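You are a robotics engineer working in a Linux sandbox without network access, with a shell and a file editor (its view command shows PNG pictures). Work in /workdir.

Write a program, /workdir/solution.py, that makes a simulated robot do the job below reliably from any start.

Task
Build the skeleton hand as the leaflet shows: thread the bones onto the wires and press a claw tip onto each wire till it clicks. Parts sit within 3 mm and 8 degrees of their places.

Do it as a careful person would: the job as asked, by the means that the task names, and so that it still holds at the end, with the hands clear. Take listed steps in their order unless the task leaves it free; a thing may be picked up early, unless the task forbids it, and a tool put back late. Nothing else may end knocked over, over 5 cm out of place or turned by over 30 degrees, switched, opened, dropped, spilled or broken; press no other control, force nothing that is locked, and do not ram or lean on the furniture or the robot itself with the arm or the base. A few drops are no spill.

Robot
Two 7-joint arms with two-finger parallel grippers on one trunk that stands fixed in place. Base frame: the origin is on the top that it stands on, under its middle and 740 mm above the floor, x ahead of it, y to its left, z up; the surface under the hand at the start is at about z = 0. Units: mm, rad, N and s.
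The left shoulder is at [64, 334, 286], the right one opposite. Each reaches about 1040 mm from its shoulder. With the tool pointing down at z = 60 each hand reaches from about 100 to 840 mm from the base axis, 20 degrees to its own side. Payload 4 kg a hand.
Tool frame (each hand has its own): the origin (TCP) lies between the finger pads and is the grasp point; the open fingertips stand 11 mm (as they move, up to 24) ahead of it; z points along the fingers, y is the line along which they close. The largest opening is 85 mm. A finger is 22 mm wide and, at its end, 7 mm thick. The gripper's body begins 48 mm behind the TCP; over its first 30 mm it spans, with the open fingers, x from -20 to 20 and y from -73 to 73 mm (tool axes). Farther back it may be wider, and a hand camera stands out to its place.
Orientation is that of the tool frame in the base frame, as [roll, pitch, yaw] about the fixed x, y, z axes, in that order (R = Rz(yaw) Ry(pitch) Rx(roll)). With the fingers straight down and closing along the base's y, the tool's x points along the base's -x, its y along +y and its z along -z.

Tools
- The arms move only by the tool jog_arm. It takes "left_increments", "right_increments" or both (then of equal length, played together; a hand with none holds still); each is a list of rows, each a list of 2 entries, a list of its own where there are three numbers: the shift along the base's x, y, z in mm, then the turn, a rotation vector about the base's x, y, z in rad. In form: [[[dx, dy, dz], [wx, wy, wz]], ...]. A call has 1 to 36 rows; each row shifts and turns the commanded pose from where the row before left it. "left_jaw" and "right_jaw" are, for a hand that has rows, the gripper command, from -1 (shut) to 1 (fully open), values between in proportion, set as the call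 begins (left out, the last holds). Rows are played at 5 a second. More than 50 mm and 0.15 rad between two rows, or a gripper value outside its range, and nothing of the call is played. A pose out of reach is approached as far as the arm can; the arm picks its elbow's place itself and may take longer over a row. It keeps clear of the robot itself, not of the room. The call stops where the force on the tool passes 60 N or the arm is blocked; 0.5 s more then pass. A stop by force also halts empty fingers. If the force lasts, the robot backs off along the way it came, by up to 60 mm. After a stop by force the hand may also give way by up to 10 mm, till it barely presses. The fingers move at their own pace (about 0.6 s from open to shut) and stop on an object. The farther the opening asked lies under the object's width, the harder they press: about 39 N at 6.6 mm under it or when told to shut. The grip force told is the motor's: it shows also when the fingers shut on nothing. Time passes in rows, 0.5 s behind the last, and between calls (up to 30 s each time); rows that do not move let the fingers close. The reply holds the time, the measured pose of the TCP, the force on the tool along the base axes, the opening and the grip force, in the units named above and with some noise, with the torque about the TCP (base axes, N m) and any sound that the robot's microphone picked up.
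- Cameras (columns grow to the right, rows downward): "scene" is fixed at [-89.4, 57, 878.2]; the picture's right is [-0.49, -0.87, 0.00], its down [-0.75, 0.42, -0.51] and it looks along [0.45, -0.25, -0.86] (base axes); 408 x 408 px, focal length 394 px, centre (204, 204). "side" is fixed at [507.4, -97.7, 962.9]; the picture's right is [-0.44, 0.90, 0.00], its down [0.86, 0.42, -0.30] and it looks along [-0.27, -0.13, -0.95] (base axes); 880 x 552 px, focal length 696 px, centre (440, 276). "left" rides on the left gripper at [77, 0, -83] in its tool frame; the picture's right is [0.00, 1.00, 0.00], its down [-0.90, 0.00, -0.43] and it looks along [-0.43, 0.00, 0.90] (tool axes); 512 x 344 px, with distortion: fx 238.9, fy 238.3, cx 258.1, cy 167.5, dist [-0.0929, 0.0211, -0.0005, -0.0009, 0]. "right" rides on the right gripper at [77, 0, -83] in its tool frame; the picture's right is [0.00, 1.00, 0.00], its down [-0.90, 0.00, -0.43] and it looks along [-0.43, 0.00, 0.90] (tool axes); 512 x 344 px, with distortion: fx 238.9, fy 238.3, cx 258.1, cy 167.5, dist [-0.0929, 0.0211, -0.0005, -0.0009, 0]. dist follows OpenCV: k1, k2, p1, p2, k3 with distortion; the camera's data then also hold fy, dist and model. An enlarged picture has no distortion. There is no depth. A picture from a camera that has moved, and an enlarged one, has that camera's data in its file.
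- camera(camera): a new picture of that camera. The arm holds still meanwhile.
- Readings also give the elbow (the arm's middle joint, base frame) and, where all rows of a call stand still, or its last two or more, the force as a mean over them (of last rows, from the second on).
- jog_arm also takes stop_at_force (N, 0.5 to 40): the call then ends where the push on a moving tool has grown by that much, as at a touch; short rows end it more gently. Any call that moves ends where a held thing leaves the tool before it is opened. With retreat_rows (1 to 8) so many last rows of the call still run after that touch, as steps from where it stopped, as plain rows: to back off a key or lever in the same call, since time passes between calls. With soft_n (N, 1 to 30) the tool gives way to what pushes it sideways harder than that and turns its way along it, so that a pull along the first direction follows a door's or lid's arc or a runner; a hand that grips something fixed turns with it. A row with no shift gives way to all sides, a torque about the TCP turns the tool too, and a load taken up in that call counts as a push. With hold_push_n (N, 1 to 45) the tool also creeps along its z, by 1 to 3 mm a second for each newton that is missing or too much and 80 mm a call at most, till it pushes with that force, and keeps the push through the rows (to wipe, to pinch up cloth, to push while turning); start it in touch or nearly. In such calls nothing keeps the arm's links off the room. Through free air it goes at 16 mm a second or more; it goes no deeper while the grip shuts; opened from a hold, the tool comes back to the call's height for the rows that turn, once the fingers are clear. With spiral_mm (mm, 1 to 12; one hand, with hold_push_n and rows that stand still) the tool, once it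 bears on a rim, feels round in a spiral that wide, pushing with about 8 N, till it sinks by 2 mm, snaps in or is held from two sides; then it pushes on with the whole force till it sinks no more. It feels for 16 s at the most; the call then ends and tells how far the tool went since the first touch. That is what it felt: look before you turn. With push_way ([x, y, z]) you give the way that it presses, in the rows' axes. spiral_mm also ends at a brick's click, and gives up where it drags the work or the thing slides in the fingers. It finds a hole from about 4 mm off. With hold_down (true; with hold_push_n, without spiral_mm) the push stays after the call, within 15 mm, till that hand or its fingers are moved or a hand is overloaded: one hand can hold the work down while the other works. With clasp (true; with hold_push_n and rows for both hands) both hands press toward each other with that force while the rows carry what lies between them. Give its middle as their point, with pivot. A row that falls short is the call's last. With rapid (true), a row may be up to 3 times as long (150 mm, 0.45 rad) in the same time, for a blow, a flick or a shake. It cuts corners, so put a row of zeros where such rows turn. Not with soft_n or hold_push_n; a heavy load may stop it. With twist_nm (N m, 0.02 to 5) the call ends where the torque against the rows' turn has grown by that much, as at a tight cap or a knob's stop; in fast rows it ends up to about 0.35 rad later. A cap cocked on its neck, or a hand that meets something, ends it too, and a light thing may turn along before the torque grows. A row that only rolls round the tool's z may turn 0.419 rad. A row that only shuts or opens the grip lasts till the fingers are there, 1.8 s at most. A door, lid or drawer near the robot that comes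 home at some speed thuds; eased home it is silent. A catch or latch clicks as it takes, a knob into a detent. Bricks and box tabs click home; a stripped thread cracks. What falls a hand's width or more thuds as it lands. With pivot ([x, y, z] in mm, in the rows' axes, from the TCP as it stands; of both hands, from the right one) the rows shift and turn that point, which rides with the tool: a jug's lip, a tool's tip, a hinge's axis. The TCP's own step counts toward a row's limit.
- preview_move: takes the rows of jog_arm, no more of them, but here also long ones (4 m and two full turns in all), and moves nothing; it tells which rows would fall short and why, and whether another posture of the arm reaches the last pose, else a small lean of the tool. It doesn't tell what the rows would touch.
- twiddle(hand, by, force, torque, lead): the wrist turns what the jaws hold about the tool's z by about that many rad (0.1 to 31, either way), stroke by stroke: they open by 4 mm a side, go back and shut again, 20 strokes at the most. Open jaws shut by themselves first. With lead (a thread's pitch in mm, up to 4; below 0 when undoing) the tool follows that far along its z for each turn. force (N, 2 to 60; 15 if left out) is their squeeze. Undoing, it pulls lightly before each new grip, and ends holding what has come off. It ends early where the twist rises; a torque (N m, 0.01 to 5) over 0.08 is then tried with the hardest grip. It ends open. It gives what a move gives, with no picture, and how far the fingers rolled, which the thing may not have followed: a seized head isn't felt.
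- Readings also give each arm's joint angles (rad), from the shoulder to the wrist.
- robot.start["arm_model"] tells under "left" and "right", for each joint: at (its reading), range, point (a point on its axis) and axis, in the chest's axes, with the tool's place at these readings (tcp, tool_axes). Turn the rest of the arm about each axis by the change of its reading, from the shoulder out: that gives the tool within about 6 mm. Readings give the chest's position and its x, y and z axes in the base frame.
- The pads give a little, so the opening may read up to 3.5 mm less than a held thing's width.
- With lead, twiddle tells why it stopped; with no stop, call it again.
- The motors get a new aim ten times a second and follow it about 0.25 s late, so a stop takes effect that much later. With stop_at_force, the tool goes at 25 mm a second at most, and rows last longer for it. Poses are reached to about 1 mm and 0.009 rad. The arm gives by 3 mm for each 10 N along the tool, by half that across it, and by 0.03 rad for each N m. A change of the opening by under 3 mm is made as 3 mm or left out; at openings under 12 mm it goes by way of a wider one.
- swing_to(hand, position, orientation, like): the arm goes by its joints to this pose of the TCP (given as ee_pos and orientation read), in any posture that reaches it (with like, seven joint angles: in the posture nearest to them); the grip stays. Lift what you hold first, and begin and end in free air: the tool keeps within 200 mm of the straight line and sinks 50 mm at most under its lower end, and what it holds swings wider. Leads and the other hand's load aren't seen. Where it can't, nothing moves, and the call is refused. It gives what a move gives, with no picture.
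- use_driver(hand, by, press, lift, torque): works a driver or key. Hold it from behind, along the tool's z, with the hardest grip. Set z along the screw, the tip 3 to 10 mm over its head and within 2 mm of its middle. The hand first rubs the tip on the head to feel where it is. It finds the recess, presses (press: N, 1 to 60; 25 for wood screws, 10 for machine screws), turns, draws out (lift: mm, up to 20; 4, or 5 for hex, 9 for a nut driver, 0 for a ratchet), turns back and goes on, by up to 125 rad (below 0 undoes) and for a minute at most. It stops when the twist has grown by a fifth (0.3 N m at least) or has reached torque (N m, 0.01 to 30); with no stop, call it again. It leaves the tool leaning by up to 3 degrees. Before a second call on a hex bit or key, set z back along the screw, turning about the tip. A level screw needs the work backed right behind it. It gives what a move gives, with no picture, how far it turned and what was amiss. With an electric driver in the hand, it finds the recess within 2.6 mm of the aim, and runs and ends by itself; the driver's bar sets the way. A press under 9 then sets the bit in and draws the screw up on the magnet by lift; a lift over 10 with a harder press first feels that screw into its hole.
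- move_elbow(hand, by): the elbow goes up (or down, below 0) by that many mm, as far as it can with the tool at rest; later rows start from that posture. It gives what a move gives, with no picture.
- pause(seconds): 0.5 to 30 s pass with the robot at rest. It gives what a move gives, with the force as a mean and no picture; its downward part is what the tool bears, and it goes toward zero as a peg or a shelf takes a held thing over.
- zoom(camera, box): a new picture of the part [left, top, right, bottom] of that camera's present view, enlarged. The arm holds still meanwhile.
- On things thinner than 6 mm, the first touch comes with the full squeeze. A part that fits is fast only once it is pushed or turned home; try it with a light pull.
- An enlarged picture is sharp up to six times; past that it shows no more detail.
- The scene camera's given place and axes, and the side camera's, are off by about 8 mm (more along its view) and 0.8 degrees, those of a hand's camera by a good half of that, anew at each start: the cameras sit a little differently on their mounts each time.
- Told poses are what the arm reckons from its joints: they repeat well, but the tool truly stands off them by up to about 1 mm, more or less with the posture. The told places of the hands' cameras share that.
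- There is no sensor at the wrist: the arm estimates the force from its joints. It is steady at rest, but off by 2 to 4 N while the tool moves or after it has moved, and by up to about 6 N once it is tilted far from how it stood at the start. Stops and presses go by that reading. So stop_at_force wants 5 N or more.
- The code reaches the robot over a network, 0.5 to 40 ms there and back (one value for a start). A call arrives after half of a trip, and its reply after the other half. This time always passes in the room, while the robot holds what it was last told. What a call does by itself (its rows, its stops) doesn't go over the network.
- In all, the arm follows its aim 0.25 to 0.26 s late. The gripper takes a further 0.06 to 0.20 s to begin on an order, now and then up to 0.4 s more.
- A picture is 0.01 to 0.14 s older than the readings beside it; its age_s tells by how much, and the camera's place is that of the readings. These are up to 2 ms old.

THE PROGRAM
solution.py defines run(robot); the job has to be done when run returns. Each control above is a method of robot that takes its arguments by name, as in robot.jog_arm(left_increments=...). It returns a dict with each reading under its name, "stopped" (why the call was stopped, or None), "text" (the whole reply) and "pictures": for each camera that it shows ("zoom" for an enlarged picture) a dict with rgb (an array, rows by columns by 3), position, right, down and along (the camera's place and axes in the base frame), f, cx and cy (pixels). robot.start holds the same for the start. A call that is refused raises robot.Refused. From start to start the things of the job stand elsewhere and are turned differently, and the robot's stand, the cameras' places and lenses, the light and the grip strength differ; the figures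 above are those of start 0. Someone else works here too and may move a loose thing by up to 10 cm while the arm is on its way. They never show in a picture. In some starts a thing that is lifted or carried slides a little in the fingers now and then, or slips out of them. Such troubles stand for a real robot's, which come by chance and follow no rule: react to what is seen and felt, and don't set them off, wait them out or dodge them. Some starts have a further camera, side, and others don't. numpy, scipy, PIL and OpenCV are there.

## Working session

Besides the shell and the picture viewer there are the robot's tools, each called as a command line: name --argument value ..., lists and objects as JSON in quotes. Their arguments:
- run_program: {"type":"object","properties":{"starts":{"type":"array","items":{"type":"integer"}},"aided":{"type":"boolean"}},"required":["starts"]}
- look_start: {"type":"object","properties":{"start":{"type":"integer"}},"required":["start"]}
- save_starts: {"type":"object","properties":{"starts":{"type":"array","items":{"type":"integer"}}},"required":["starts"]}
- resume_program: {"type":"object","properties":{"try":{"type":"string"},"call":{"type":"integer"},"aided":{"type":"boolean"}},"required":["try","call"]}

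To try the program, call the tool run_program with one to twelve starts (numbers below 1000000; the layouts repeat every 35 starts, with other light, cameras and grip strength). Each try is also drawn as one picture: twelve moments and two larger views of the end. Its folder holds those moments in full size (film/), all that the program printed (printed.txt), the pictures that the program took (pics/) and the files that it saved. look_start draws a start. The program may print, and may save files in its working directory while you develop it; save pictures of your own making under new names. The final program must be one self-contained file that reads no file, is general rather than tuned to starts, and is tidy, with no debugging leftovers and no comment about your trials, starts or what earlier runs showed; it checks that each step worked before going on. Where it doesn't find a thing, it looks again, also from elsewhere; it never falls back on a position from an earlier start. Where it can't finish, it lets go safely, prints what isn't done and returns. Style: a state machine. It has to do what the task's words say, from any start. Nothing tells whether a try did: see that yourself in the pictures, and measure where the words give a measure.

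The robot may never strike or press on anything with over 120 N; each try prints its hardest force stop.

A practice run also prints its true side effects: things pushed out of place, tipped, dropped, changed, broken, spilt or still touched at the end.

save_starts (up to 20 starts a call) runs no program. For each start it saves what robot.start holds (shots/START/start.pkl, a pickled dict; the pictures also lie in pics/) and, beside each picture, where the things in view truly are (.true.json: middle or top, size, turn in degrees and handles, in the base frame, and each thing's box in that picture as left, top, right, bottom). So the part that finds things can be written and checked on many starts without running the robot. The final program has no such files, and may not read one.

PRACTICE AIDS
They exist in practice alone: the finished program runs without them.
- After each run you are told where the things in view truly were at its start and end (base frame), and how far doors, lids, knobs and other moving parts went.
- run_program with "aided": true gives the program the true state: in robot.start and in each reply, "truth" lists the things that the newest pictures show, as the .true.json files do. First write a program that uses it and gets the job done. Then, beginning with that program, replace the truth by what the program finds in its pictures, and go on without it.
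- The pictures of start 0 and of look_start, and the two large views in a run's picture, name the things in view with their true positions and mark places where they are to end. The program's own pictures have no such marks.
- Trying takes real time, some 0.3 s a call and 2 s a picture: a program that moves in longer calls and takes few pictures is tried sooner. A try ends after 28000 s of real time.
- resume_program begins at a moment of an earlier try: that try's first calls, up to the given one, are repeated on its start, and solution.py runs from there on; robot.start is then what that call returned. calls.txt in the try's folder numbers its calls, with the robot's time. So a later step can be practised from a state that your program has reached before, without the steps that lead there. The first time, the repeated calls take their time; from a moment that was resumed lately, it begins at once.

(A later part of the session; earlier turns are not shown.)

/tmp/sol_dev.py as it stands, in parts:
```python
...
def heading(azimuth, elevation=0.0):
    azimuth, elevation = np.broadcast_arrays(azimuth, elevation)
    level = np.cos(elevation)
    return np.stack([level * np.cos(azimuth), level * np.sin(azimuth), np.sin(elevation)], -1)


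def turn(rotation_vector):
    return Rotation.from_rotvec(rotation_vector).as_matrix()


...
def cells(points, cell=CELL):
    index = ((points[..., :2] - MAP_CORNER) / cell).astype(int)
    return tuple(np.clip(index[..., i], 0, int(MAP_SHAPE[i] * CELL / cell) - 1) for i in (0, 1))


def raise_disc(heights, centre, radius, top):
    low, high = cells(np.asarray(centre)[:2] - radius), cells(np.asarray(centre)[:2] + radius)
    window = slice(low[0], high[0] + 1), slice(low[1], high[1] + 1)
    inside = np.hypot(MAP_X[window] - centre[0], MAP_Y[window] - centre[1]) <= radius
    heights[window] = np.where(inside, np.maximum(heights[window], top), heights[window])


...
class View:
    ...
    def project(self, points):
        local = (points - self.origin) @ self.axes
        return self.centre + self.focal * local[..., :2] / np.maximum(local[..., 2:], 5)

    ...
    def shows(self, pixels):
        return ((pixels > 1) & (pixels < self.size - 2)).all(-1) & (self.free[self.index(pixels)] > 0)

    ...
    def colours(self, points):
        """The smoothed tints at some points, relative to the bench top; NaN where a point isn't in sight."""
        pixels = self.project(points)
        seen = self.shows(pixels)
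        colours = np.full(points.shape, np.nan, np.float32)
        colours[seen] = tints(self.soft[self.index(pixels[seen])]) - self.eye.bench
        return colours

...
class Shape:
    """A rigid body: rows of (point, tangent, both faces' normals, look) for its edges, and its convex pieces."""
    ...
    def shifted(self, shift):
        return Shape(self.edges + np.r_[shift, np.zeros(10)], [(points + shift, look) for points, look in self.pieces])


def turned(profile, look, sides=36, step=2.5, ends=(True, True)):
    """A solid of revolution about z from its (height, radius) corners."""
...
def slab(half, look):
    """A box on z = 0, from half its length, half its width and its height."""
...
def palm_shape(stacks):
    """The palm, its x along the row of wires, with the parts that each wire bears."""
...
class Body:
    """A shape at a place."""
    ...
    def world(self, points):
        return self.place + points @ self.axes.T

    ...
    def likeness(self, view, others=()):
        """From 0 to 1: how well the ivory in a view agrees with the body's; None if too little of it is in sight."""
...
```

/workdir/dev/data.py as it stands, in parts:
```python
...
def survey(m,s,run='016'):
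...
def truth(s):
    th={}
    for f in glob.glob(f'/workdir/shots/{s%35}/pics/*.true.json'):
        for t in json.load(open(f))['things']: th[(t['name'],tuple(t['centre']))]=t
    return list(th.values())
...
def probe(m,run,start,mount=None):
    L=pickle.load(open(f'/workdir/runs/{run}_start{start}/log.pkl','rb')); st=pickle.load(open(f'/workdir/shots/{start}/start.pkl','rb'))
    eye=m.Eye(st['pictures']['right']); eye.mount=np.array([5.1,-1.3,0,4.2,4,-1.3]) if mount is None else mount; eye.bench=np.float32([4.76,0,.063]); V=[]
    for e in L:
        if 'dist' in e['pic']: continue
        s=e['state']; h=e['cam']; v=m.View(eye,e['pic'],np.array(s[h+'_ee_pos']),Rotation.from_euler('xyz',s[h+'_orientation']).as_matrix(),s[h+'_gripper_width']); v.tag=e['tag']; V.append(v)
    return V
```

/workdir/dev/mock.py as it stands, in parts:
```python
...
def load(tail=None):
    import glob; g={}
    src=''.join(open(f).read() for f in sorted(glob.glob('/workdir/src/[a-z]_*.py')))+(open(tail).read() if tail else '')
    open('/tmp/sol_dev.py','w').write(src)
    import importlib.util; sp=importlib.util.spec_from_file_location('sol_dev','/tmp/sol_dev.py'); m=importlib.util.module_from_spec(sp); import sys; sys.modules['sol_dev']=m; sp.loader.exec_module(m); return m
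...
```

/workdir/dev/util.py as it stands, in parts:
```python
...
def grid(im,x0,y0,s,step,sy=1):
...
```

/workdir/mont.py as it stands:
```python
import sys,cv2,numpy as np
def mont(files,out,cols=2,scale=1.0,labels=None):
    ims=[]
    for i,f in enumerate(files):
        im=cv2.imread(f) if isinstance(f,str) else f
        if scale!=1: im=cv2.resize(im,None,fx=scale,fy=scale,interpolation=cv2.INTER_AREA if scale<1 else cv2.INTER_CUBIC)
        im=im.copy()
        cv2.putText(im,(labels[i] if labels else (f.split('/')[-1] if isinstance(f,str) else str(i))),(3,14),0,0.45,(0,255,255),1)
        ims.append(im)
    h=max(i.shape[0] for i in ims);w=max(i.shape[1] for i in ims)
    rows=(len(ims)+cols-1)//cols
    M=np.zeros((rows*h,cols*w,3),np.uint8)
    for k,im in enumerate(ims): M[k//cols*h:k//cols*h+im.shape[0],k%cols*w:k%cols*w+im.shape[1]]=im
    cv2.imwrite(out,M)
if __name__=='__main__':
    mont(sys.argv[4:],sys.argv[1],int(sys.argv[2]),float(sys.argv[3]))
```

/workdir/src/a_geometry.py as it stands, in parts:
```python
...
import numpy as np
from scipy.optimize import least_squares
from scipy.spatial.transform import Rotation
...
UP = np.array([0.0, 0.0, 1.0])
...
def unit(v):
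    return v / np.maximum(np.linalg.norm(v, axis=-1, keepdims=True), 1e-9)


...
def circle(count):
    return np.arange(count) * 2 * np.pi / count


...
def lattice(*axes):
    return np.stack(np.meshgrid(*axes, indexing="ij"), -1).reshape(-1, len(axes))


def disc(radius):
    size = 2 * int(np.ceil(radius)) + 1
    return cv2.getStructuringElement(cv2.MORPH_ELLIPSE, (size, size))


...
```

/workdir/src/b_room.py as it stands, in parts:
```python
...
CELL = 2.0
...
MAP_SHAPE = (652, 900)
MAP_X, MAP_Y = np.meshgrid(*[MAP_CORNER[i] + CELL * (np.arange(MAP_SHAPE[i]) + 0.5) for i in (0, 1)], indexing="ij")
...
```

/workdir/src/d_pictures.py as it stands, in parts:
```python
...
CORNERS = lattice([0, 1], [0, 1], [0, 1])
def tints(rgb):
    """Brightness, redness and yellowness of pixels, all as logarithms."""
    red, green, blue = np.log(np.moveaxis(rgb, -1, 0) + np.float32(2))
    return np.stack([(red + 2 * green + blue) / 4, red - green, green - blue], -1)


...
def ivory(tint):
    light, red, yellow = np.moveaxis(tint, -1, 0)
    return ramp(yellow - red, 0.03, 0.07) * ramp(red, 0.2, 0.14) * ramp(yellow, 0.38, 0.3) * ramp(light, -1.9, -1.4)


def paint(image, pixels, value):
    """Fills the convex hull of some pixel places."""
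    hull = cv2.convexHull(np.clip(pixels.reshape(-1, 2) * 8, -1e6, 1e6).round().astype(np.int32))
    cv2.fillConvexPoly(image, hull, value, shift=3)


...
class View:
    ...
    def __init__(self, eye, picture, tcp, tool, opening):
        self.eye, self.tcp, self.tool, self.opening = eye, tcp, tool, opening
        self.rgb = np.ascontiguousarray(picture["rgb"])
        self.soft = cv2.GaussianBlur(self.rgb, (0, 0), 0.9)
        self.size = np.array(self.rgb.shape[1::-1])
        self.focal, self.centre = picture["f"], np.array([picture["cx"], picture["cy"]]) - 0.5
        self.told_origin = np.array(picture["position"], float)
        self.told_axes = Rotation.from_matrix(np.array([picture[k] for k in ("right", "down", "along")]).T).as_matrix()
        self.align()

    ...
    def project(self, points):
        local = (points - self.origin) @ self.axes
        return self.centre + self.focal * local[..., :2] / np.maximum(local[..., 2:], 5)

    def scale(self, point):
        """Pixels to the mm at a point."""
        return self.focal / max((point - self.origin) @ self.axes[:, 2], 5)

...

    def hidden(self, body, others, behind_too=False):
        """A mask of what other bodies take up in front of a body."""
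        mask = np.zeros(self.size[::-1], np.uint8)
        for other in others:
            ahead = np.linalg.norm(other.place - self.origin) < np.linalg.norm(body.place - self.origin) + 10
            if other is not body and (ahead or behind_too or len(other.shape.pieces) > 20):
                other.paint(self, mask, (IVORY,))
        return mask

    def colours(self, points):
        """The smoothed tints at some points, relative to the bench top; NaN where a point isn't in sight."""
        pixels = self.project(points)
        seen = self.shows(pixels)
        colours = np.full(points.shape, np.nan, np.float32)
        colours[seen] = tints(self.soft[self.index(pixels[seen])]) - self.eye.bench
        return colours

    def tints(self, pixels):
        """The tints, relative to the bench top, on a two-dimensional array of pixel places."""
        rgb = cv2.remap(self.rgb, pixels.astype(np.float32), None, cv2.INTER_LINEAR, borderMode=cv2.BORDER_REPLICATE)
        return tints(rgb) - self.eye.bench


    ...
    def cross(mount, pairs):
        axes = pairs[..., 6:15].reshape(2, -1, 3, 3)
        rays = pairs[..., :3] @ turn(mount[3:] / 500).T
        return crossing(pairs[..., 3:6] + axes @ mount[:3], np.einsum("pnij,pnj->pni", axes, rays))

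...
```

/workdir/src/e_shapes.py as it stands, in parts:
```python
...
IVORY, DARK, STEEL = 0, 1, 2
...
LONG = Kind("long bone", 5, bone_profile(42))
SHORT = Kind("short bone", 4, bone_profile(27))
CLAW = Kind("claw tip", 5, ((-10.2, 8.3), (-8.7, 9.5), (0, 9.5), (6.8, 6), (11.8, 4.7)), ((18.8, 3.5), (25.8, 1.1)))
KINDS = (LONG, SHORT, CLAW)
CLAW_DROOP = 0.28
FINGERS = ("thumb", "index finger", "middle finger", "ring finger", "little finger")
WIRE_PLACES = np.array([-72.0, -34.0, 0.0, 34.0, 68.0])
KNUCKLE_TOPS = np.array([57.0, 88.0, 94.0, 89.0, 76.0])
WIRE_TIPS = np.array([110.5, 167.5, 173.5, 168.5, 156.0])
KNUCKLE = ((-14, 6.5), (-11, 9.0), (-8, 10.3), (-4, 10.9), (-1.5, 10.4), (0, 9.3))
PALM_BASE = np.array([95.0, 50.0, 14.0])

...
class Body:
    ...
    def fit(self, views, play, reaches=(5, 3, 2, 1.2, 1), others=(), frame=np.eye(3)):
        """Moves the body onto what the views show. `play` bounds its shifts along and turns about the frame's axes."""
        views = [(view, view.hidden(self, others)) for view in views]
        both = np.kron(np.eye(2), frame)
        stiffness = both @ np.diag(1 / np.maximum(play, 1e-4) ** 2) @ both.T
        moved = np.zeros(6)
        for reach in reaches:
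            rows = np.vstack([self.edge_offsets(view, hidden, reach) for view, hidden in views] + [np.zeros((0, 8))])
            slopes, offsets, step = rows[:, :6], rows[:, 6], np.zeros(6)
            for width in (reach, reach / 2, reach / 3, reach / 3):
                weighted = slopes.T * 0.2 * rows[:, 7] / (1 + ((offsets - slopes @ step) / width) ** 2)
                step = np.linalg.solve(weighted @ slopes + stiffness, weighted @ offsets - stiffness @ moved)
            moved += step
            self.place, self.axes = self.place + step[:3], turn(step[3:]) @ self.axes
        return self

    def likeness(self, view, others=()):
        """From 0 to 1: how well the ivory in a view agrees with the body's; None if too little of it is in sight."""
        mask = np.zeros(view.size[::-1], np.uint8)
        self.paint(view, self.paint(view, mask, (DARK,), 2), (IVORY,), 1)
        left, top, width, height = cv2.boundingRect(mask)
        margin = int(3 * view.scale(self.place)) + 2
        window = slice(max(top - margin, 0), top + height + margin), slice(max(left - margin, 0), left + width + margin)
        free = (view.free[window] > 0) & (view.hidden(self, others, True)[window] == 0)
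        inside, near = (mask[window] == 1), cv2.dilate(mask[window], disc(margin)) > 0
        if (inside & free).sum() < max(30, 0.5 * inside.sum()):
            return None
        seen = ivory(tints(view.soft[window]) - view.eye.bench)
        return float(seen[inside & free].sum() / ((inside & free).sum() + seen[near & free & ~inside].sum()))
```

View /workdir/v/a.png

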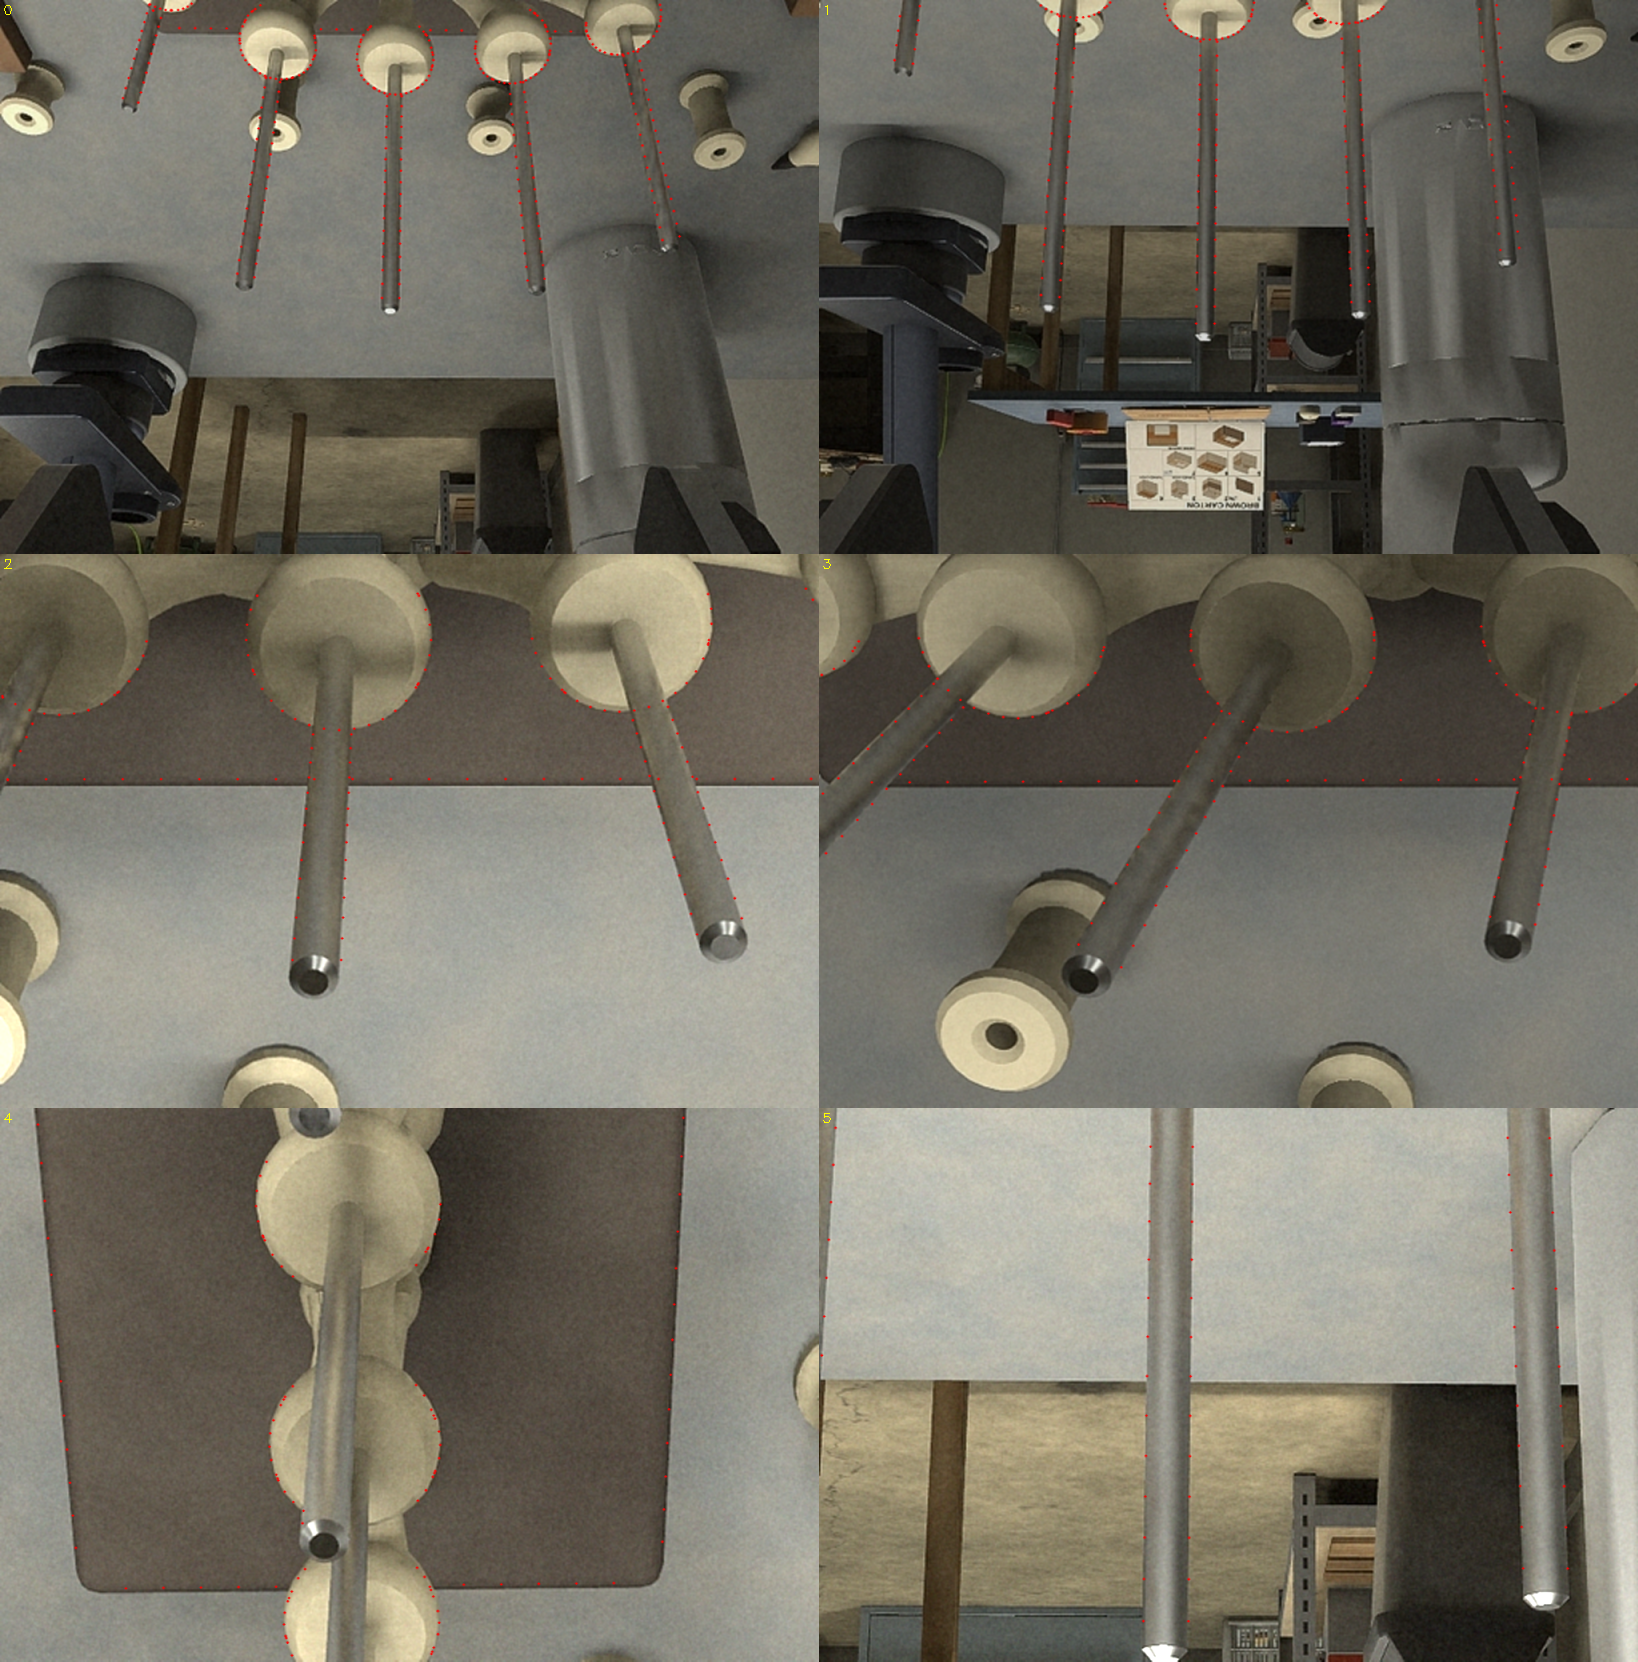

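```bash
cd /workdir; cat > t.py <<'E'
from dev.data import *
m=load()
def go(V,t,tag):
    sh=m.palm_shape([[]]*5)
    b=m.Body(sh,t['centre'][:2]+[0],m.turn([0,0,np.radians(t['yaw'])])); V=[v for v in V if v.shows(v.project(b.world(np.array([[-60,0,60],[60,0,60.]])))).any()]
    b.fit(V,np.array([5,5,2,0,0,.05])); r=[]
    subs=[m.turned(m.KNUCKLE,0,ends=(False,True)).shifted((x,0,z)) for x,z in zip(m.WIRE_PLACES,m.KNUCKLE_TOPS)]
    subs+=[m.turned(((z+1,2),(tip-1.5,2)),2,16,4,(False,False)).shifted((x,0,0)) for x,z,tip in zip(m.WIRE_PLACES,m.KNUCKLE_TOPS,m.WIRE_TIPS)]+[m.slab(m.PALM_BASE,1)]
    for k,s in enumerate(subs):
        c=m.Body(m.Shape(s.edges,sh.pieces),b.place,b.axes).fit(V,np.array([3,3,3,0,0,0]),(1.5,1,1)); r.append((c.place-b.place)@b.axes)
    print(tag,(b.place-(t['centre'][:2]+[0])).round(1),round(np.degrees(np.arctan2(b.axes[1,0],b.axes[0,0]))-t['yaw'],1),np.round(np.median([x for x in[b.likeness(v) for v in V] if x is not None]),2))
    return r
V=probe(m,'006',0); V=[v for v in V if v.tag[0] in 'pw']
P=lambda s:[t for t in truth(s) if t['name']=='bony palm'][0]
print(np.round(go(V,P(0),'close'),1).T); R=[]
for s in STARTS:
    st,eyes,groups,fing,pts=survey(m,s); R.append(go([v for h in groups for g in groups[h] for v in g],P(s),s))
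print(np.median(R,0).round(1).T,np.std(R,0).round(1).T)
E
time python t.py
```

```text
close [-0.2 -0.9  0.2] 0.0 0.82
[[-0.2 -0.1  0.1  0.2 -0.7 -0.2  0.1  0.2  0.2 -0.6 -0.9]
 [-0.1  0.   0.   0.   0.1  0.   0.1 -0.1 -0.3  0.  -0. ]
 [-0.  -0.8 -0.8 -0.7  0.   0.  -0.  -0.   0.  -0.   2.7]]
0 [-0.1 -0.7  0.6] 0.2 0.83
1 [ 0.1 -1.2  1.5] 0.1 0.85
2 [-1.3 -0.1  1.3] 0.2 0.86
7 [ 0.5 -0.1  0.7] 0.1 0.87
8 [ 0.8  1.3 -0.3] 0.7 0.86
9 [-0.6 -1.1 -0.1] -0.1 0.86
10 [-0.  -0.4  2.6] -0.3 0.82
12 [-0.9 -0.6  0.4] 0.1 0.86
21 [-1.6 -0.3  1.5] 0.7 0.83
25 [-0.5 -0.4  0.8] 0.3 0.84
27 [-0.2  0.9 -0.3] 0.2 0.85
29 [-0.1  0.5  0.5] 0.0 0.82
[[ 0.3  0.2  0.3  0.3 -0.6  0.2  0.3  0.3  0.5 -0.3 -0.4]
 [-0.   0.   0.1  0.1  0.1  0.   0.2  0.3  0.2  0.1  0. ]
 [-0.5 -0.6 -0.5 -0.6 -0.2 -0.  -0.  -0.  -0.  -0.   2.6]] [[0.3 0.2 0.2 0.3 0.4 0.4 0.2 0.3 0.4 0.5 0.3]
 [0.2 0.2 0.2 0.2 0.3 0.3 0.3 0.4 0.3 0.4 0.4]
 [0.7 0.3 0.3 0.6 0.7 0.  0.  0.  0.  0.  0.7]]
real	0m14.144s
user	0m13.921s
sys	0m0.543s
```

```bash
cd /workdir; python - <<'E'
s=open('/workdir/src/e_shapes.py').read()
s=s.replace('34.0, 68.0])','34.0, 67.0])').replace('[95.0, 50.0, 14.0]','[95.0, 50.0, 16.0]').replace('WIRE_TIPS = np.array([110.5, 167.5, 173.5, 168.5, 156.0])','''LEAFLET_STACKS = ((LONG, CLAW),) + 4 * ((LONG, SHORT, CLAW),)
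WIRE_TIPS = KNUCKLE_TOPS + [sum(kind.length for kind in stack[:-1]) + 10.5 for stack in LEAFLET_STACKS]''')
open('/workdir/src/e_shapes.py','w').write(s)
E
cat > t.py <<'E'
from dev.data import *
for s in range(35):
    T=truth(s); odd=[]; P=[t for t in T if t['name'] in('long finger bone','short finger bone','claw tip')]
    for t in P:
        n=t['name'][0]; z=t['centre'][2]
        if (n,int(z),t['tilt']) not in [('l',21,0),('s',14,0),('s',13,0),('c',7,106),('c',7,107)]: odd.append((n,int(z),t['tilt']))
    C=np.array([t['centre'][:2] for t in P]); D=np.linalg.norm(C[:,None]-C,axis=-1)+np.eye(len(C))*999
    print(s,len(P),odd,'near',np.sort(D.min(1))[:6:2].round())
m=load()
ims=[]
for s in (0,7,10):
    st,eyes,groups,fing,pts=survey(m,s); V=[v for h in groups for g in groups[h] for v in g]
    t=[t for t in truth(s) if t['name']=='drying board'][0]; a=np.radians(t['yaw'])
    X,Y=np.meshgrid(np.arange(-55,55,.33),np.arange(-100,100,.33),indexing='ij'); P=np.array(t['centre'][:2]+[20])+X[...,None]*m.heading(a)+Y[...,None]*m.heading(a+np.pi/2)
    C=np.nanmedian([v.colours(P)[...,0] for v in V],0); from dev.util import grid
    ims.append(grid(cv2.cvtColor((np.exp(C)*200).clip(0,255).astype(np.uint8),cv2.COLOR_GRAY2BGR),-100,-55,1/.33,10))
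mont(ims,'v/a.png',2,1)
E
time python t.py
```

```text
0 14 [] near [42. 45. 53.]
1 14 [('l', 10, 90), ('l', 10, 90), ('c', 19, 106), ('c', 12, 79)] near [44. 47. 48.]
2 14 [('l', 33, 0)] near [50. 65. 70.]
3 14 [('l', 33, 0), ('l', 13, 86)] near [56. 60. 72.]
4 14 [] near [51. 55. 62.]
5 14 [] near [51. 52. 58.]
6 14 [('s', 26, 0), ('c', 19, 107)] near [48. 54. 64.]
7 14 [('l', 10, 90), ('s', 26, 0), ('c', 19, 107)] near [69. 77. 83.]
8 14 [('l', 10, 90), ('l', 10, 90), ('l', 33, 0), ('s', 10, 90)] near [42. 48. 50.]
9 14 [('l', 13, 82), ('s', 27, 0)] near [52. 56. 58.]
10 14 [('l', 33, 0), ('c', 19, 107)] near [38. 42. 52.]
11 14 [('l', 10, 90)] near [21. 42. 54.]
12 14 [] near [46. 53. 53.]
13 14 [] near [62. 64. 67.]
14 14 [('l', 33, 0), ('l', 33, 0), ('c', 19, 106)] near [45. 47. 59.]
15 14 [('l', 10, 90), ('c', 19, 106)] near [39. 71. 78.]
16 14 [('c', 19, 107)] near [40. 51. 60.]
17 14 [('l', 33, 0), ('l', 34, 0), ('s', 26, 0), ('c', 12, 82)] near [42. 54. 62.]
18 14 [('l', 33, 0)] near [47. 59. 62.]
19 14 [('s', 26, 0), ('c', 19, 107), ('c', 18, 109)] near [45. 49. 52.]
20 14 [('l', 33, 0)] near [47. 61. 71.]
21 14 [('s', 10, 90)] near [34. 34. 54.]
22 14 [('l', 10, 90), ('l', 33, 0), ('c', 19, 107)] near [31. 64. 66.]
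23 14 [('s', 26, 0), ('c', 18, 111)] near [36. 60. 71.]
24 14 [('s', 26, 0), ('s', 26, 0), ('c', 19, 107)] near [47. 51. 57.]
25 14 [('s', 10, 90)] near [65. 65. 81.]
26 14 [] near [26. 57. 72.]
27 14 [('l', 33, 0), ('l', 33, 0), ('c', 19, 107)] near [31. 42. 45.]
28 14 [('s', 26, 0)] near [40. 46. 53.]
29 14 [('l', 10, 90), ('s', 10, 90)] near [44. 46. 55.]
30 14 [] near [62. 63. 66.]
31 14 [('l', 33, 0), ('s', 26, 0)] near [50. 61. 73.]
32 14 [('c', 19, 106), ('c', 18, 110)] near [33. 47. 47.]
33 14 [('l', 34, 1), ('l', 33, 0), ('s', 10, 90), ('c', 19, 106)] near [37. 49. 56.]
34 14 [('s', 26, 0), ('s', 26, 0), ('c', 19, 107), ('c', 19, 107)] near [45. 50. 69.]
real	0m5.306s
user	0m4.731s
sys	0m0.837s
```

View /workdir/v/a.png

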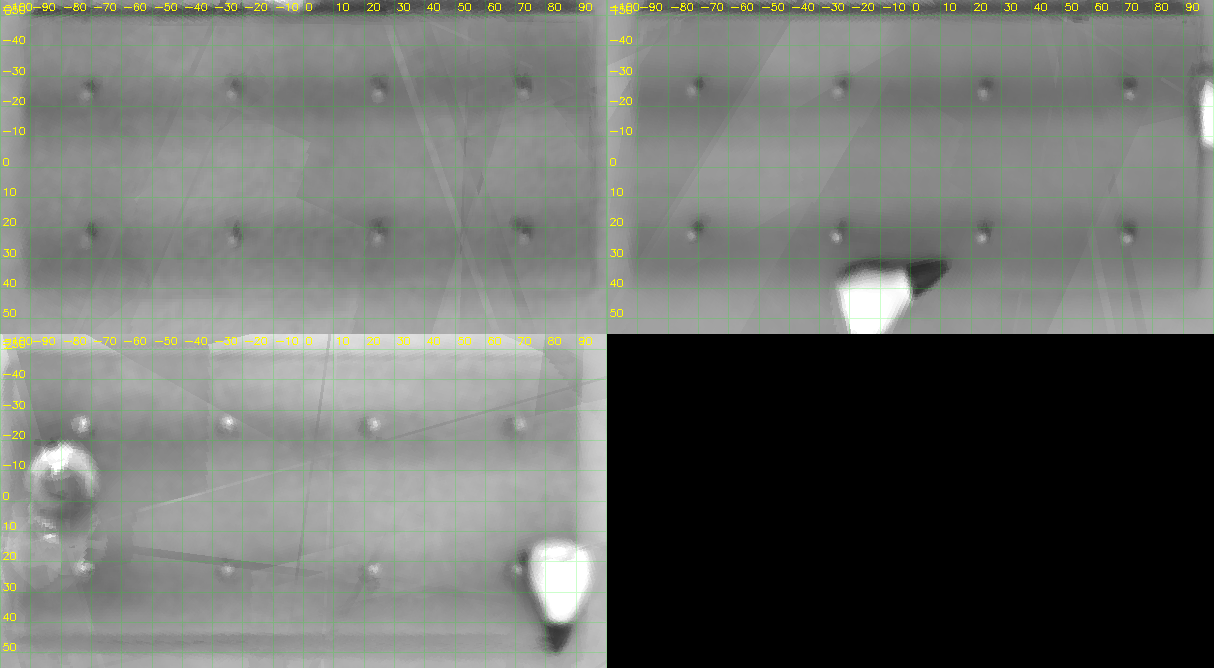

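```bash
cd /workdir; cat > src/f_scene.py <<'E'


# ------------------------------------------------------------------ finding things on the bench

LEAFLET_LEAN, LEAFLET_WIDTH, LEAFLET_DEPTH, LEAFLET_HEIGHT = 0.577, 420.0, 200.0, 268.0
BOARD_TOP, PEG_TOP = 12.0, 20.0
BOARD_PEGS = lattice([-72.0, -24.0, 24.0, 72.0], [-24.0, 24.0])
VOXEL = 4.0
LIKELY = 0.6


class Part(Body):
    """A loose bone or claw tip."""

    def __init__(self, kind, place, axis):
        side = unit(np.cross(axis, (0.6, 0.1, 0.79)))
        super().__init__(kind.shape, place, np.c_[side, np.cross(axis, side), axis])
        self.kind, self.failures = kind, 0

    @property
    def axis(self):
        """The way from its foot to its head; a bone's head is its upper end."""
        return self.axes[:, 2] if self.kind is CLAW or self.axes[2, 2] >= 0 else -self.axes[:, 2]

    @property
    def stands(self):
        return self.axis[2] > 0.985

    def skin(self):
        return self.world(self.shape.edges[:, :3])

    def bottom(self):
        return self.skin()[:, 2].min()

    def depth(self, points):
        """About how deep points lie inside it."""
        along = (points - self.place) @ self.axes[:, 2]
        out = np.linalg.norm(points - self.place - along[..., None] * self.axes[:, 2], axis=-1)
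        return np.min([np.interp(along, *self.kind.profile.T) - out, along + self.kind.foot, self.kind.head - along], axis=0)


class Palm(Body):
    """The palm, with the parts that are on its wires."""

    def __init__(self, place, yaw, stacks):
        super().__init__(palm_shape(stacks), place, turn(yaw * UP))
        self.stacks = stacks

    @property
    def yaw(self):
        return np.arctan2(self.axes[1, 0], self.axes[0, 0])

    def seat(self, wire):
        """Where the next part comes to rest on a wire."""
        top = KNUCKLE_TOPS[wire] + sum(kind.length for kind in self.stacks[wire])
        return self.world(np.array([WIRE_PLACES[wire], 0, top]))

    def tip(self, wire):
        return self.world(np.array([WIRE_PLACES[wire], 0, WIRE_TIPS[wire]]))

    def bearing(self, wire, kind):
        """The palm as it is with one more part on a wire."""
        return Palm(self.place, self.yaw, [stack + (kind,) * (i == wire) for i, stack in enumerate(self.stacks)])


def agreement(body, views, others=()):
    scores = [score for score in (body.likeness(view, others) for view in views) if score is not None]
    return float(np.percentile(scores, 60)) if scores else 0.0


def best_views(views, place, count):
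    seeing = [view for view in views if view.shows(view.project(place + 9 * (2 * CORNERS - 1))).mean() > 0.8]
    return sorted(seeing, key=lambda view: -view.scale(place))[:count]


def mosaic(groups, points, bodies=()):
    """The median tint that the poses see at each point, looking past some bodies."""
    layers = np.full((len(groups),) + points.shape, np.nan, np.float16)
    for layer, group in zip(layers, groups):
        for view in group:
            colours = view.colours(points, cv2.dilate(view.hidden(None, bodies), disc(2)))
            np.copyto(layer, colours, where=np.isfinite(colours))
    middle = np.isfinite(layers).sum(0, keepdims=True) // 2
    return np.take_along_axis(np.sort(layers, axis=0), np.minimum(middle, len(groups) - 1), 0)[0].astype(np.float32)


def find_walls(groups):
    """The x of the wall ahead and the y of the one to the right: where the grey bench gives way to their olive."""
    xs, ys = np.arange(60.0, 900, 5), np.arange(-900.0, -200, 5)
    light, red, yellow = np.moveaxis(mosaic(groups, lattice(xs, ys, [0.0])).reshape(len(xs), len(ys), 3), -1, 0)
    wall = ((yellow - red > 0.035) & (light < -0.2)).astype(float) - ((yellow - red < 0.025) & (light < 0.2))
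    right = ys[np.argmax(np.cumsum(wall[xs < 450].mean(0)))]
    ahead = xs[np.argmin(np.cumsum(wall[:, (ys > right) & (ys < right + 130)].mean(1)))]
    return max(ahead, 560), right


def find_leaflets(cloud):
    """The heights of the leaflets, from the points found on their leaning faces."""
    heights = np.zeros(MAP_SHAPE, np.float32)
    cloud = cloud[(cloud[:, 2] > 25) & (cloud[:, 0] > 330)]
    for _ in range(4):
        if len(cloud) < 20:
            break
        foot, y = cloud[:, 0] - LEAFLET_LEAN * cloud[:, 2], cloud[:, 1]
        trials = lattice(np.linspace(0, len(cloud) - 1, 60), np.arange(-0.5, 0.5, 0.02))
        seed, skew = trials[:, 0].astype(int), trials[:, 1:]
        on = (abs(foot - foot[seed, None] - skew * (y - y[seed, None])) < 3.5) & (abs(y - y[seed, None]) < LEAFLET_WIDTH)
        best = on.sum(1).argmax()
        spread = np.sort(y[on[best]])
        runs = np.split(spread, np.flatnonzero(np.diff(spread) > 75) + 1)
        low, high = max(runs, key=len)[[0, -1]]
        on = on[best] & (y >= low) & (y <= high)
        if on.sum() < 20 or np.ptp(cloud[on, 2]) < 50:
            break
        skew, front = np.polyfit(y[on], foot[on], 1)
        low, high = low - 30, max(high + 30, low + LEAFLET_WIDTH)
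        behind = MAP_X - front - skew * MAP_Y
        along = MAP_Y + skew * behind
        tent = (behind > -1) & (behind < LEAFLET_DEPTH) & (along > low - abs(skew) * 100) & (along < high + abs(skew) * 100)
        heights = np.maximum(heights, tent * np.minimum((behind + 2) / LEAFLET_LEAN, LEAFLET_HEIGHT)).astype(np.float32)
        cloud = cloud[(y < low) | (y > high)]
    return heights


class Votes:
    """For each small cube above the bench: the share of the views in which it looks like ivory."""

    def __init__(self, views, walls, leaflets):
        self.corner = np.array([20.0, walls[1] + 10, 2.0])
        axes = [np.arange(low, high, VOXEL) for low, high in zip(self.corner, (walls[0] - 10, 600, 96))]
        points = lattice(*axes).astype(np.float32)
        free = np.flatnonzero(leaflets[cells(points)] < np.maximum(points[:, 2] - 4, 8))
        total, count = np.zeros((2, len(points)), np.float32)
        for view in views:
            pixels = view.project(points[free])
            seen = view.shows(pixels)
            total[free[seen]] += ivory(tints(view.soft) - view.eye.bench)[view.index(pixels[seen])]
            count[free[seen]] += 1
        self.share = (total / np.maximum(count, 2.5)).reshape([len(axis) for axis in axes])
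        self.points = points.reshape(self.share.shape + (3,))

    def at(self, points):
        index = np.moveaxis((points - self.corner) / VOXEL, -1, 0)
        return ndimage.map_coordinates(self.share, index, order=1, mode="nearest")


def find_palm(votes, views, stacks):
    core = np.array([(x * share, 0, 38 + share * (top - 45)) for x, top in zip(WIRE_PLACES, KNUCKLE_TOPS) for share in (0.8, 1, 1)])
    beside = np.vstack([core + (0, 20, 0), core - (0, 20, 0), core[[2, -1]] * (1.3, 1, 1)])
    level = votes.share[:, :, int(84 / VOXEL)]
    spots = votes.points[:, :, 0].reshape(-1, 3)[np.argsort(-level, axis=None)[:min(600, (level > 0.45).sum())]] * (1, 1, 0)
    if not len(spots):
        return None
    scores = np.array([votes.at(spots[:, None] + core @ turn(yaw * UP).T).mean(1)
                       - votes.at(spots[:, None] + beside @ turn(yaw * UP).T).mean(1) for yaw in circle(120)])
    yaw, spot = np.unravel_index(scores.argmax(), scores.shape)
    views = best_views(views, spots[spot] + 70 * UP, 10)
    palms = [Palm(spots[spot] + shift * heading(circle(120)[yaw]), circle(120)[yaw] + flip, stacks)
             .fit(views, np.array([9, 9, 1, 0, 0, 0.1]), (8, 5, 3, 2, 1.5))
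             for flip, shift in ((0, 0), (np.pi, 0), (np.pi, 34), (np.pi, -34), (0, 34), (0, -34))]
    palm = max(palms, key=lambda palm: agreement(palm, views))
    return palm if agreement(palm, views) > LIKELY else None


def guesses(votes, seed):
    """For each kind, standing and lying: the pose near a seed that suits the votes best."""
    grid = lattice(*[np.arange(-15, 16, 3.0)] * 2, np.arange(-27, 31, 3.0))
    for kind in KINDS:
        depth = Part(kind, np.zeros(3), UP).depth(grid)
        core, shell = grid[(depth > 0.5) & (grid[:, 2] < kind.ivory_head)][::5], grid[(depth < -2.5) & (depth > -6)][::13]
        droop, rest = (-CLAW_DROOP, 9.1) if kind is CLAW else (0, kind.radius)
        for axes, height in (([UP], kind.foot), (heading(circle(24)[:24 if kind is CLAW else 12], droop), rest)):
            places = seed * (1, 1, 0) + lattice(*[np.arange(-12, 13, 4.0)] * 2, height + np.array([0, 5, BOARD_TOP]))
            trials = [Part(kind, np.zeros(3), axis) for axis in axes]
            scores = np.array([votes.at(places[:, None] + part.world(core)).mean(1)
                               - votes.at(places[:, None] + part.world(shell)).mean(1) for part in trials])
            axis, place = np.unravel_index(scores.argmax(), scores.shape)
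            if scores.max() > 0.15:
                yield Part(kind, places[place], axes[axis])


def find_parts(votes, views, palm, wanted):
    """The loose parts, at most `wanted[kind]` of each kind."""
    if palm:
        local = (votes.points - palm.place) @ palm.axes
        votes.share[(abs(local[..., 0]) < 90) & (abs(local[..., 1]) < 18)] = 0
    strength, parts = ndimage.uniform_filter(votes.share, 3)[:, :, :12], []
    for _ in range(40):
        if strength.max() < 0.45:
            break
        index = np.unravel_index(strength.argmax(), strength.shape)
        seed, near = votes.points[index], tuple(slice(max(i - 12, 0), i + 13) for i in index[:2])
        others = [body for body in parts + [palm] if body and np.linalg.norm(body.place - seed) < 200]
        seeing = best_views(views, seed, 7)
        trials = [part.fit(seeing, np.array([5, 5, 4, 0.2, 0.2, 0.2]), (4, 3, 2, 1.5), others) for part in guesses(votes, seed)]
        for part in trials:
            part.score = agreement(part, seeing, others)
        part = max(trials, key=lambda part: part.score, default=None)
        strength[near][np.linalg.norm((votes.points[near][:, :, :12] - seed)[..., :2], axis=-1) < 9] = 0
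        if part and part.score > LIKELY - 0.1 and all(other.depth(part.place) < -4 for other in parts):
            parts.append(part)
            strength[near][part.depth(votes.points[near])[:, :, :12].max(2) > -4] = 0
            votes.share[near][part.depth(votes.points[near]) > -2] = 0
    parts.sort(key=lambda part: -part.score)
    return [part for kind in KINDS for part in [part for part in parts if part.kind is kind][:wanted[kind]]]


def find_clutter(groups, bodies):
    """The heights of the peg boards, and of all else that lies about, taken to be about as high as it is wide."""
    rows = slice(*cells(np.array([[0.0, 0.0], [760.0, 0.0]]))[0])
    points = np.stack([MAP_X[rows], MAP_Y[rows], np.full(MAP_X[rows].shape, BOARD_TOP)], -1).astype(np.float32)
    light, red, yellow = np.moveaxis(np.nan_to_num(mosaic(groups, points, bodies)), -1, 0)
    light = light - cv2.medianBlur(np.clip(128 + 100 * light, 0, 255).astype(np.uint8), 151) / 100 + 1.28
    boards, clutter = np.zeros((2,) + MAP_SHAPE, np.float32)
    wood = (abs(red - 0.24) < 0.08) & (abs(yellow - red) < 0.06)
    wood = cv2.morphologyEx(wood.astype(np.uint8), cv2.MORPH_OPEN, disc(1))
    for contour in cv2.findContours(wood, cv2.RETR_EXTERNAL, cv2.CHAIN_APPROX_NONE)[0]:
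        corners = cv2.boxPoints(cv2.minAreaRect(contour))
        ends = points[0, 0, :2] + CELL * corners[:, ::-1]
        short, long = sorted([ends[1] - ends[0], ends[2] - ends[1]], key=np.linalg.norm)
        if abs(np.linalg.norm(long) - 188) < 14 and abs(np.linalg.norm(short) - 90) < 12:
            paint(boards[rows], corners + unit(corners - corners.mean(0)), BOARD_TOP)
            for peg in ends.mean(0) + BOARD_PEGS @ unit(np.array([long, short])):
                raise_disc(boards, peg, 3, PEG_TOP)
    odd = (np.hypot(red, yellow) > 0.09) | (light < -0.5) | (light > 0.3)
    odd &= cv2.dilate(boards[rows], disc(3)) == 0
    for body in bodies:
        odd &= cv2.dilate(heights_of(body)[rows], disc(2)) == 0
    odd = ndimage.binary_fill_holes(cv2.morphologyEx(odd.astype(np.uint8), cv2.MORPH_OPEN, disc(1)))
    labels, count = ndimage.label(odd)
    widths = 2 * CELL * np.array(ndimage.maximum(ndimage.distance_transform_edt(odd), labels, range(count + 1)))
    clutter[rows] = cv2.dilate((np.clip(1.1 * widths, 10, 70)[labels] * odd).astype(np.float32), disc(1))
    return boards, clutter


def heights_of(body, heights=None):
    """Enters a part or the palm into a height map."""
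    heights = np.zeros(MAP_SHAPE, np.float32) if heights is None else heights
    if isinstance(body, Part):
        skin = body.skin()
        np.maximum.at(heights, cells(skin), skin[:, 2])
        if body.stands:
            raise_disc(heights, body.place, body.kind.radius - 1, skin[:, 2].max() if body.kind is not CLAW else body.place[2])
        return heights
    local = np.stack([MAP_X - body.place[0], MAP_Y - body.place[1]], -1) @ body.axes[:2, :2]
    for half, top in ((PALM_BASE[:2] + 1, PALM_BASE[2]), ((72, 11), 76), ((32, 19), 55)):
        np.maximum(heights, top * (abs(local) < half).all(-1), out=heights, casting="unsafe")
    for wire, stack in enumerate(body.stacks):
        seat = body.seat(wire)
        raise_disc(heights, seat, 11, seat[2] - 20 * (CLAW in stack))
        raise_disc(heights, seat, 5 if CLAW in stack else 2.5, max(seat[2], body.tip(wire)[2]))
    return heights
E
python - <<'E'
s=open('/workdir/src/d_pictures.py').read()
s=s.replace('''            ahead = np.linalg.norm(other.place - self.origin) < np.linalg.norm(body.place - self.origin) + 10
            if other is not body and (ahead or behind_too or len(other.shape.pieces) > 20):
                other.paint(self, mask, (IVORY,))
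''','''            if other is not body:
                other.paint(self, mask, (IVORY, DARK) if isinstance(other, Part) else (IVORY,))
''').replace('def hidden(self, body, others, behind_too=False):','def hidden(self, body, others):').replace('A mask of what other bodies take up in front of a body.','A mask of what the bodies other than this one take up.')
s=s.replace('def colours(self, points):','def colours(self, points, hidden):').replace('''        seen = self.shows(pixels)
        colours''','''        seen = self.shows(pixels) & (hidden[self.index(pixels)] == 0)
        colours''')
s=s.replace('''        local = (points - self.origin) @ self.axes
        return self.centre + self.focal * local[..., :2] / np.maximum(local[..., 2:], 5)''','''        origin, axes, centre = (x.astype(points.dtype) for x in (self.origin, self.axes, self.centre))
        local = (points - origin) @ axes
        return centre + local[..., :2] * (self.focal / np.maximum(local[..., 2:], 5))''').replace('self.focal, self.centre = picture["f"], np.array([picture["cx"], picture["cy"]]) - 0.5','self.focal, self.centre = float(picture["f"]), np.array([picture["cx"], picture["cy"]]) - 0.5')
open('/workdir/src/d_pictures.py','w').write(s)
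s=open('/workdir/src/e_shapes.py').read()
s=s.replace('view.hidden(self, others, True)','view.hidden(self, others)')
open('/workdir/src/e_shapes.py','w').write(s)
E
sed -i 's/^from scipy.optimize import least_squares/from scipy import ndimage\nfrom scipy.optimize import least_squares/' src/a_geometry.py
cat >> dev/data.py <<'E'
NAMES={'long finger bone':'long bone','short finger bone':'short bone','claw tip':'claw tip'}
def compare(m,parts,T):
    out=[]; used=set()
    for t in T:
        if t['name'] not in NAMES: continue
        c=np.array(t['centre']); mid=lambda p:(p.skin().max(0)+p.skin().min(0))/2 if 0 else p.place+p.axes[:,2]*(p.kind.head-p.kind.foot)/2
        p=min(parts,key=lambda p:np.linalg.norm(mid(p)-c)); e=mid(p)-c; tilt=np.degrees(np.arccos(p.axis[2])); tt=t['tilt'] if p.kind is m.CLAW else min(t['tilt'],180-t['tilt'])
        bad=np.linalg.norm(e)>3.5 or p.kind.name!=NAMES[t['name']] or abs(tilt-tt)>8
        out.append((np.linalg.norm(e),abs(tilt-tt),getattr(p,'score',0)))
        if bad: print('    BAD',t['name'],c,t['tilt'],'->',p.kind.name,e.round(1),round(tilt),round(getattr(p,'score',0),2))
    return np.array(out)
def mapim(m,H,walls):
    im=cv2.applyColorMap((255*np.sqrt(H.clip(0,270)/270)).astype(np.uint8),cv2.COLORMAP_TURBO); im[(m.MAP_X>walls[0])|(m.MAP_Y<walls[1])]//=2
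    return im[240:620,50:760][::-1,::-1]
E
cat > t.py <<'E'
from dev.data import *
m=load()
ims=[]
for s in map(int,sys.argv[1:]):
    st,eyes,groups,fing,pts=survey(m,s); G=groups['right']+groups['left']; V=[v for g in G for v in g]; T=truth(s); ts=[time.time()]
    walls=m.find_walls(G); lf=m.find_leaflets(pts); ts.append(time.time())
    votes=m.Votes(V,walls,lf); ts.append(time.time())
    palm=m.find_palm(votes,V,[()]*5); ts.append(time.time())
    parts=m.find_parts(votes,V,palm,{k:9 for k in m.KINDS}); ts.append(time.time())
    b,c=m.find_clutter(G,parts+[palm]); ts.append(time.time())
    tp=[t for t in T if t['name']=='bony palm'][0]
    print(s,walls,'palm',(palm.place-(tp['centre'][:2]+[0])).round(1),round(np.degrees(palm.yaw)-tp['yaw'],1),len(parts),np.diff(ts).round(1))
    e=compare(m,parts,T); print('   err',e.mean(0).round(2),e.max(0).round(2),np.sort([p.score for p in parts])[:4].round(2))
    H=np.max([lf,b,c],0)
    for p in parts+[palm]: m.heights_of(p,H)
    ims.append(mapim(m,H,walls))
mont(ims,'v/a.png',2,1)
E
time python t.py 9 21 10 1
```

```text
9 (np.float64(645.0), np.float64(-630.0)) palm [-0.5 -1.2 -0.1] -0.2 21 [0.7 5.1 1.3 7.9 3. ]
   err [1.15 2.27 0.89] [2.17 4.59 0.91] [0.52 0.56 0.57 0.59]
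21 (np.float64(645.0), np.float64(-630.0)) palm [-1.6 -0.6  0.2] 0.5 21 [0.4 4.9 1.6 9.4 3.1]
    BAD long finger bone [ 167. -134.   21.] 0 -> long bone [-1.4 -0.8 -3.1] 0 0.88
    BAD claw tip [ 343. -115.    7.] 106 -> claw tip [ 9.   1.4 14.4] 1 0.75
    BAD claw tip [ 134. -143.    7.] 106 -> claw tip [-9.   4.6 11. ] 5 0.73
    BAD claw tip [ 348. -169.    7.] 106 -> claw tip [ 0.6  9.7 12.7] 10 0.8
    BAD claw tip [ 157. -216.    7.] 106 -> claw tip [ 7.6 -3.7 12.5] 9 0.78
   err [ 6.07 29.65  0.85] [ 16.99 104.67   0.9 ] [0.52 0.54 0.54 0.55]
10 (np.float64(745.0), np.float64(-480.0)) palm [-0.5 -1.1  0.8] -0.3 19 [0.5 6.1 1.3 9.5 3.1]
    BAD long finger bone [357. 144.  21.] 0 -> long bone [-0.7  0.7  3.8] 1 0.87
    BAD short finger bone [315. 200.  14.] 0 -> short bone [-0.2  0.5  3.7] 1 0.86
    BAD claw tip [493. -77.  19.] 107 -> claw tip [-1.7 10.6 12.9] 4 0.79
   err [3.3  8.91 0.86] [ 16.8  103.12   0.9 ] [0.51 0.52 0.52 0.55]
1 (np.float64(830.0), np.float64(-780.0)) palm [ 0.1 -1.4  1. ] 0.0 19 [0.5 7.4 1.2 9.6 3.1]
    BAD claw tip [ 190. -237.    7.] 106 -> claw tip [ 7.1 -6.  14. ] 7 0.78
    BAD claw tip [ 269. -342.   12.] 79 -> claw tip [ 3.1  5.1 11.1] 17 0.8
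   err [ 3.23 13.11  0.87] [16.8  99.24  0.9 ] [0.51 0.51 0.52 0.52]/tmp/sol_dev.py:873: RuntimeWarning: invalid value encountered in subtract
  wall = ((yellow - red > 0.035) & (light < -0.2)).astype(float) - ((yellow - red < 0.025) & (light < 0.2))

real	1m21.393s
user	1m41.283s
sys	0m1.365s
```

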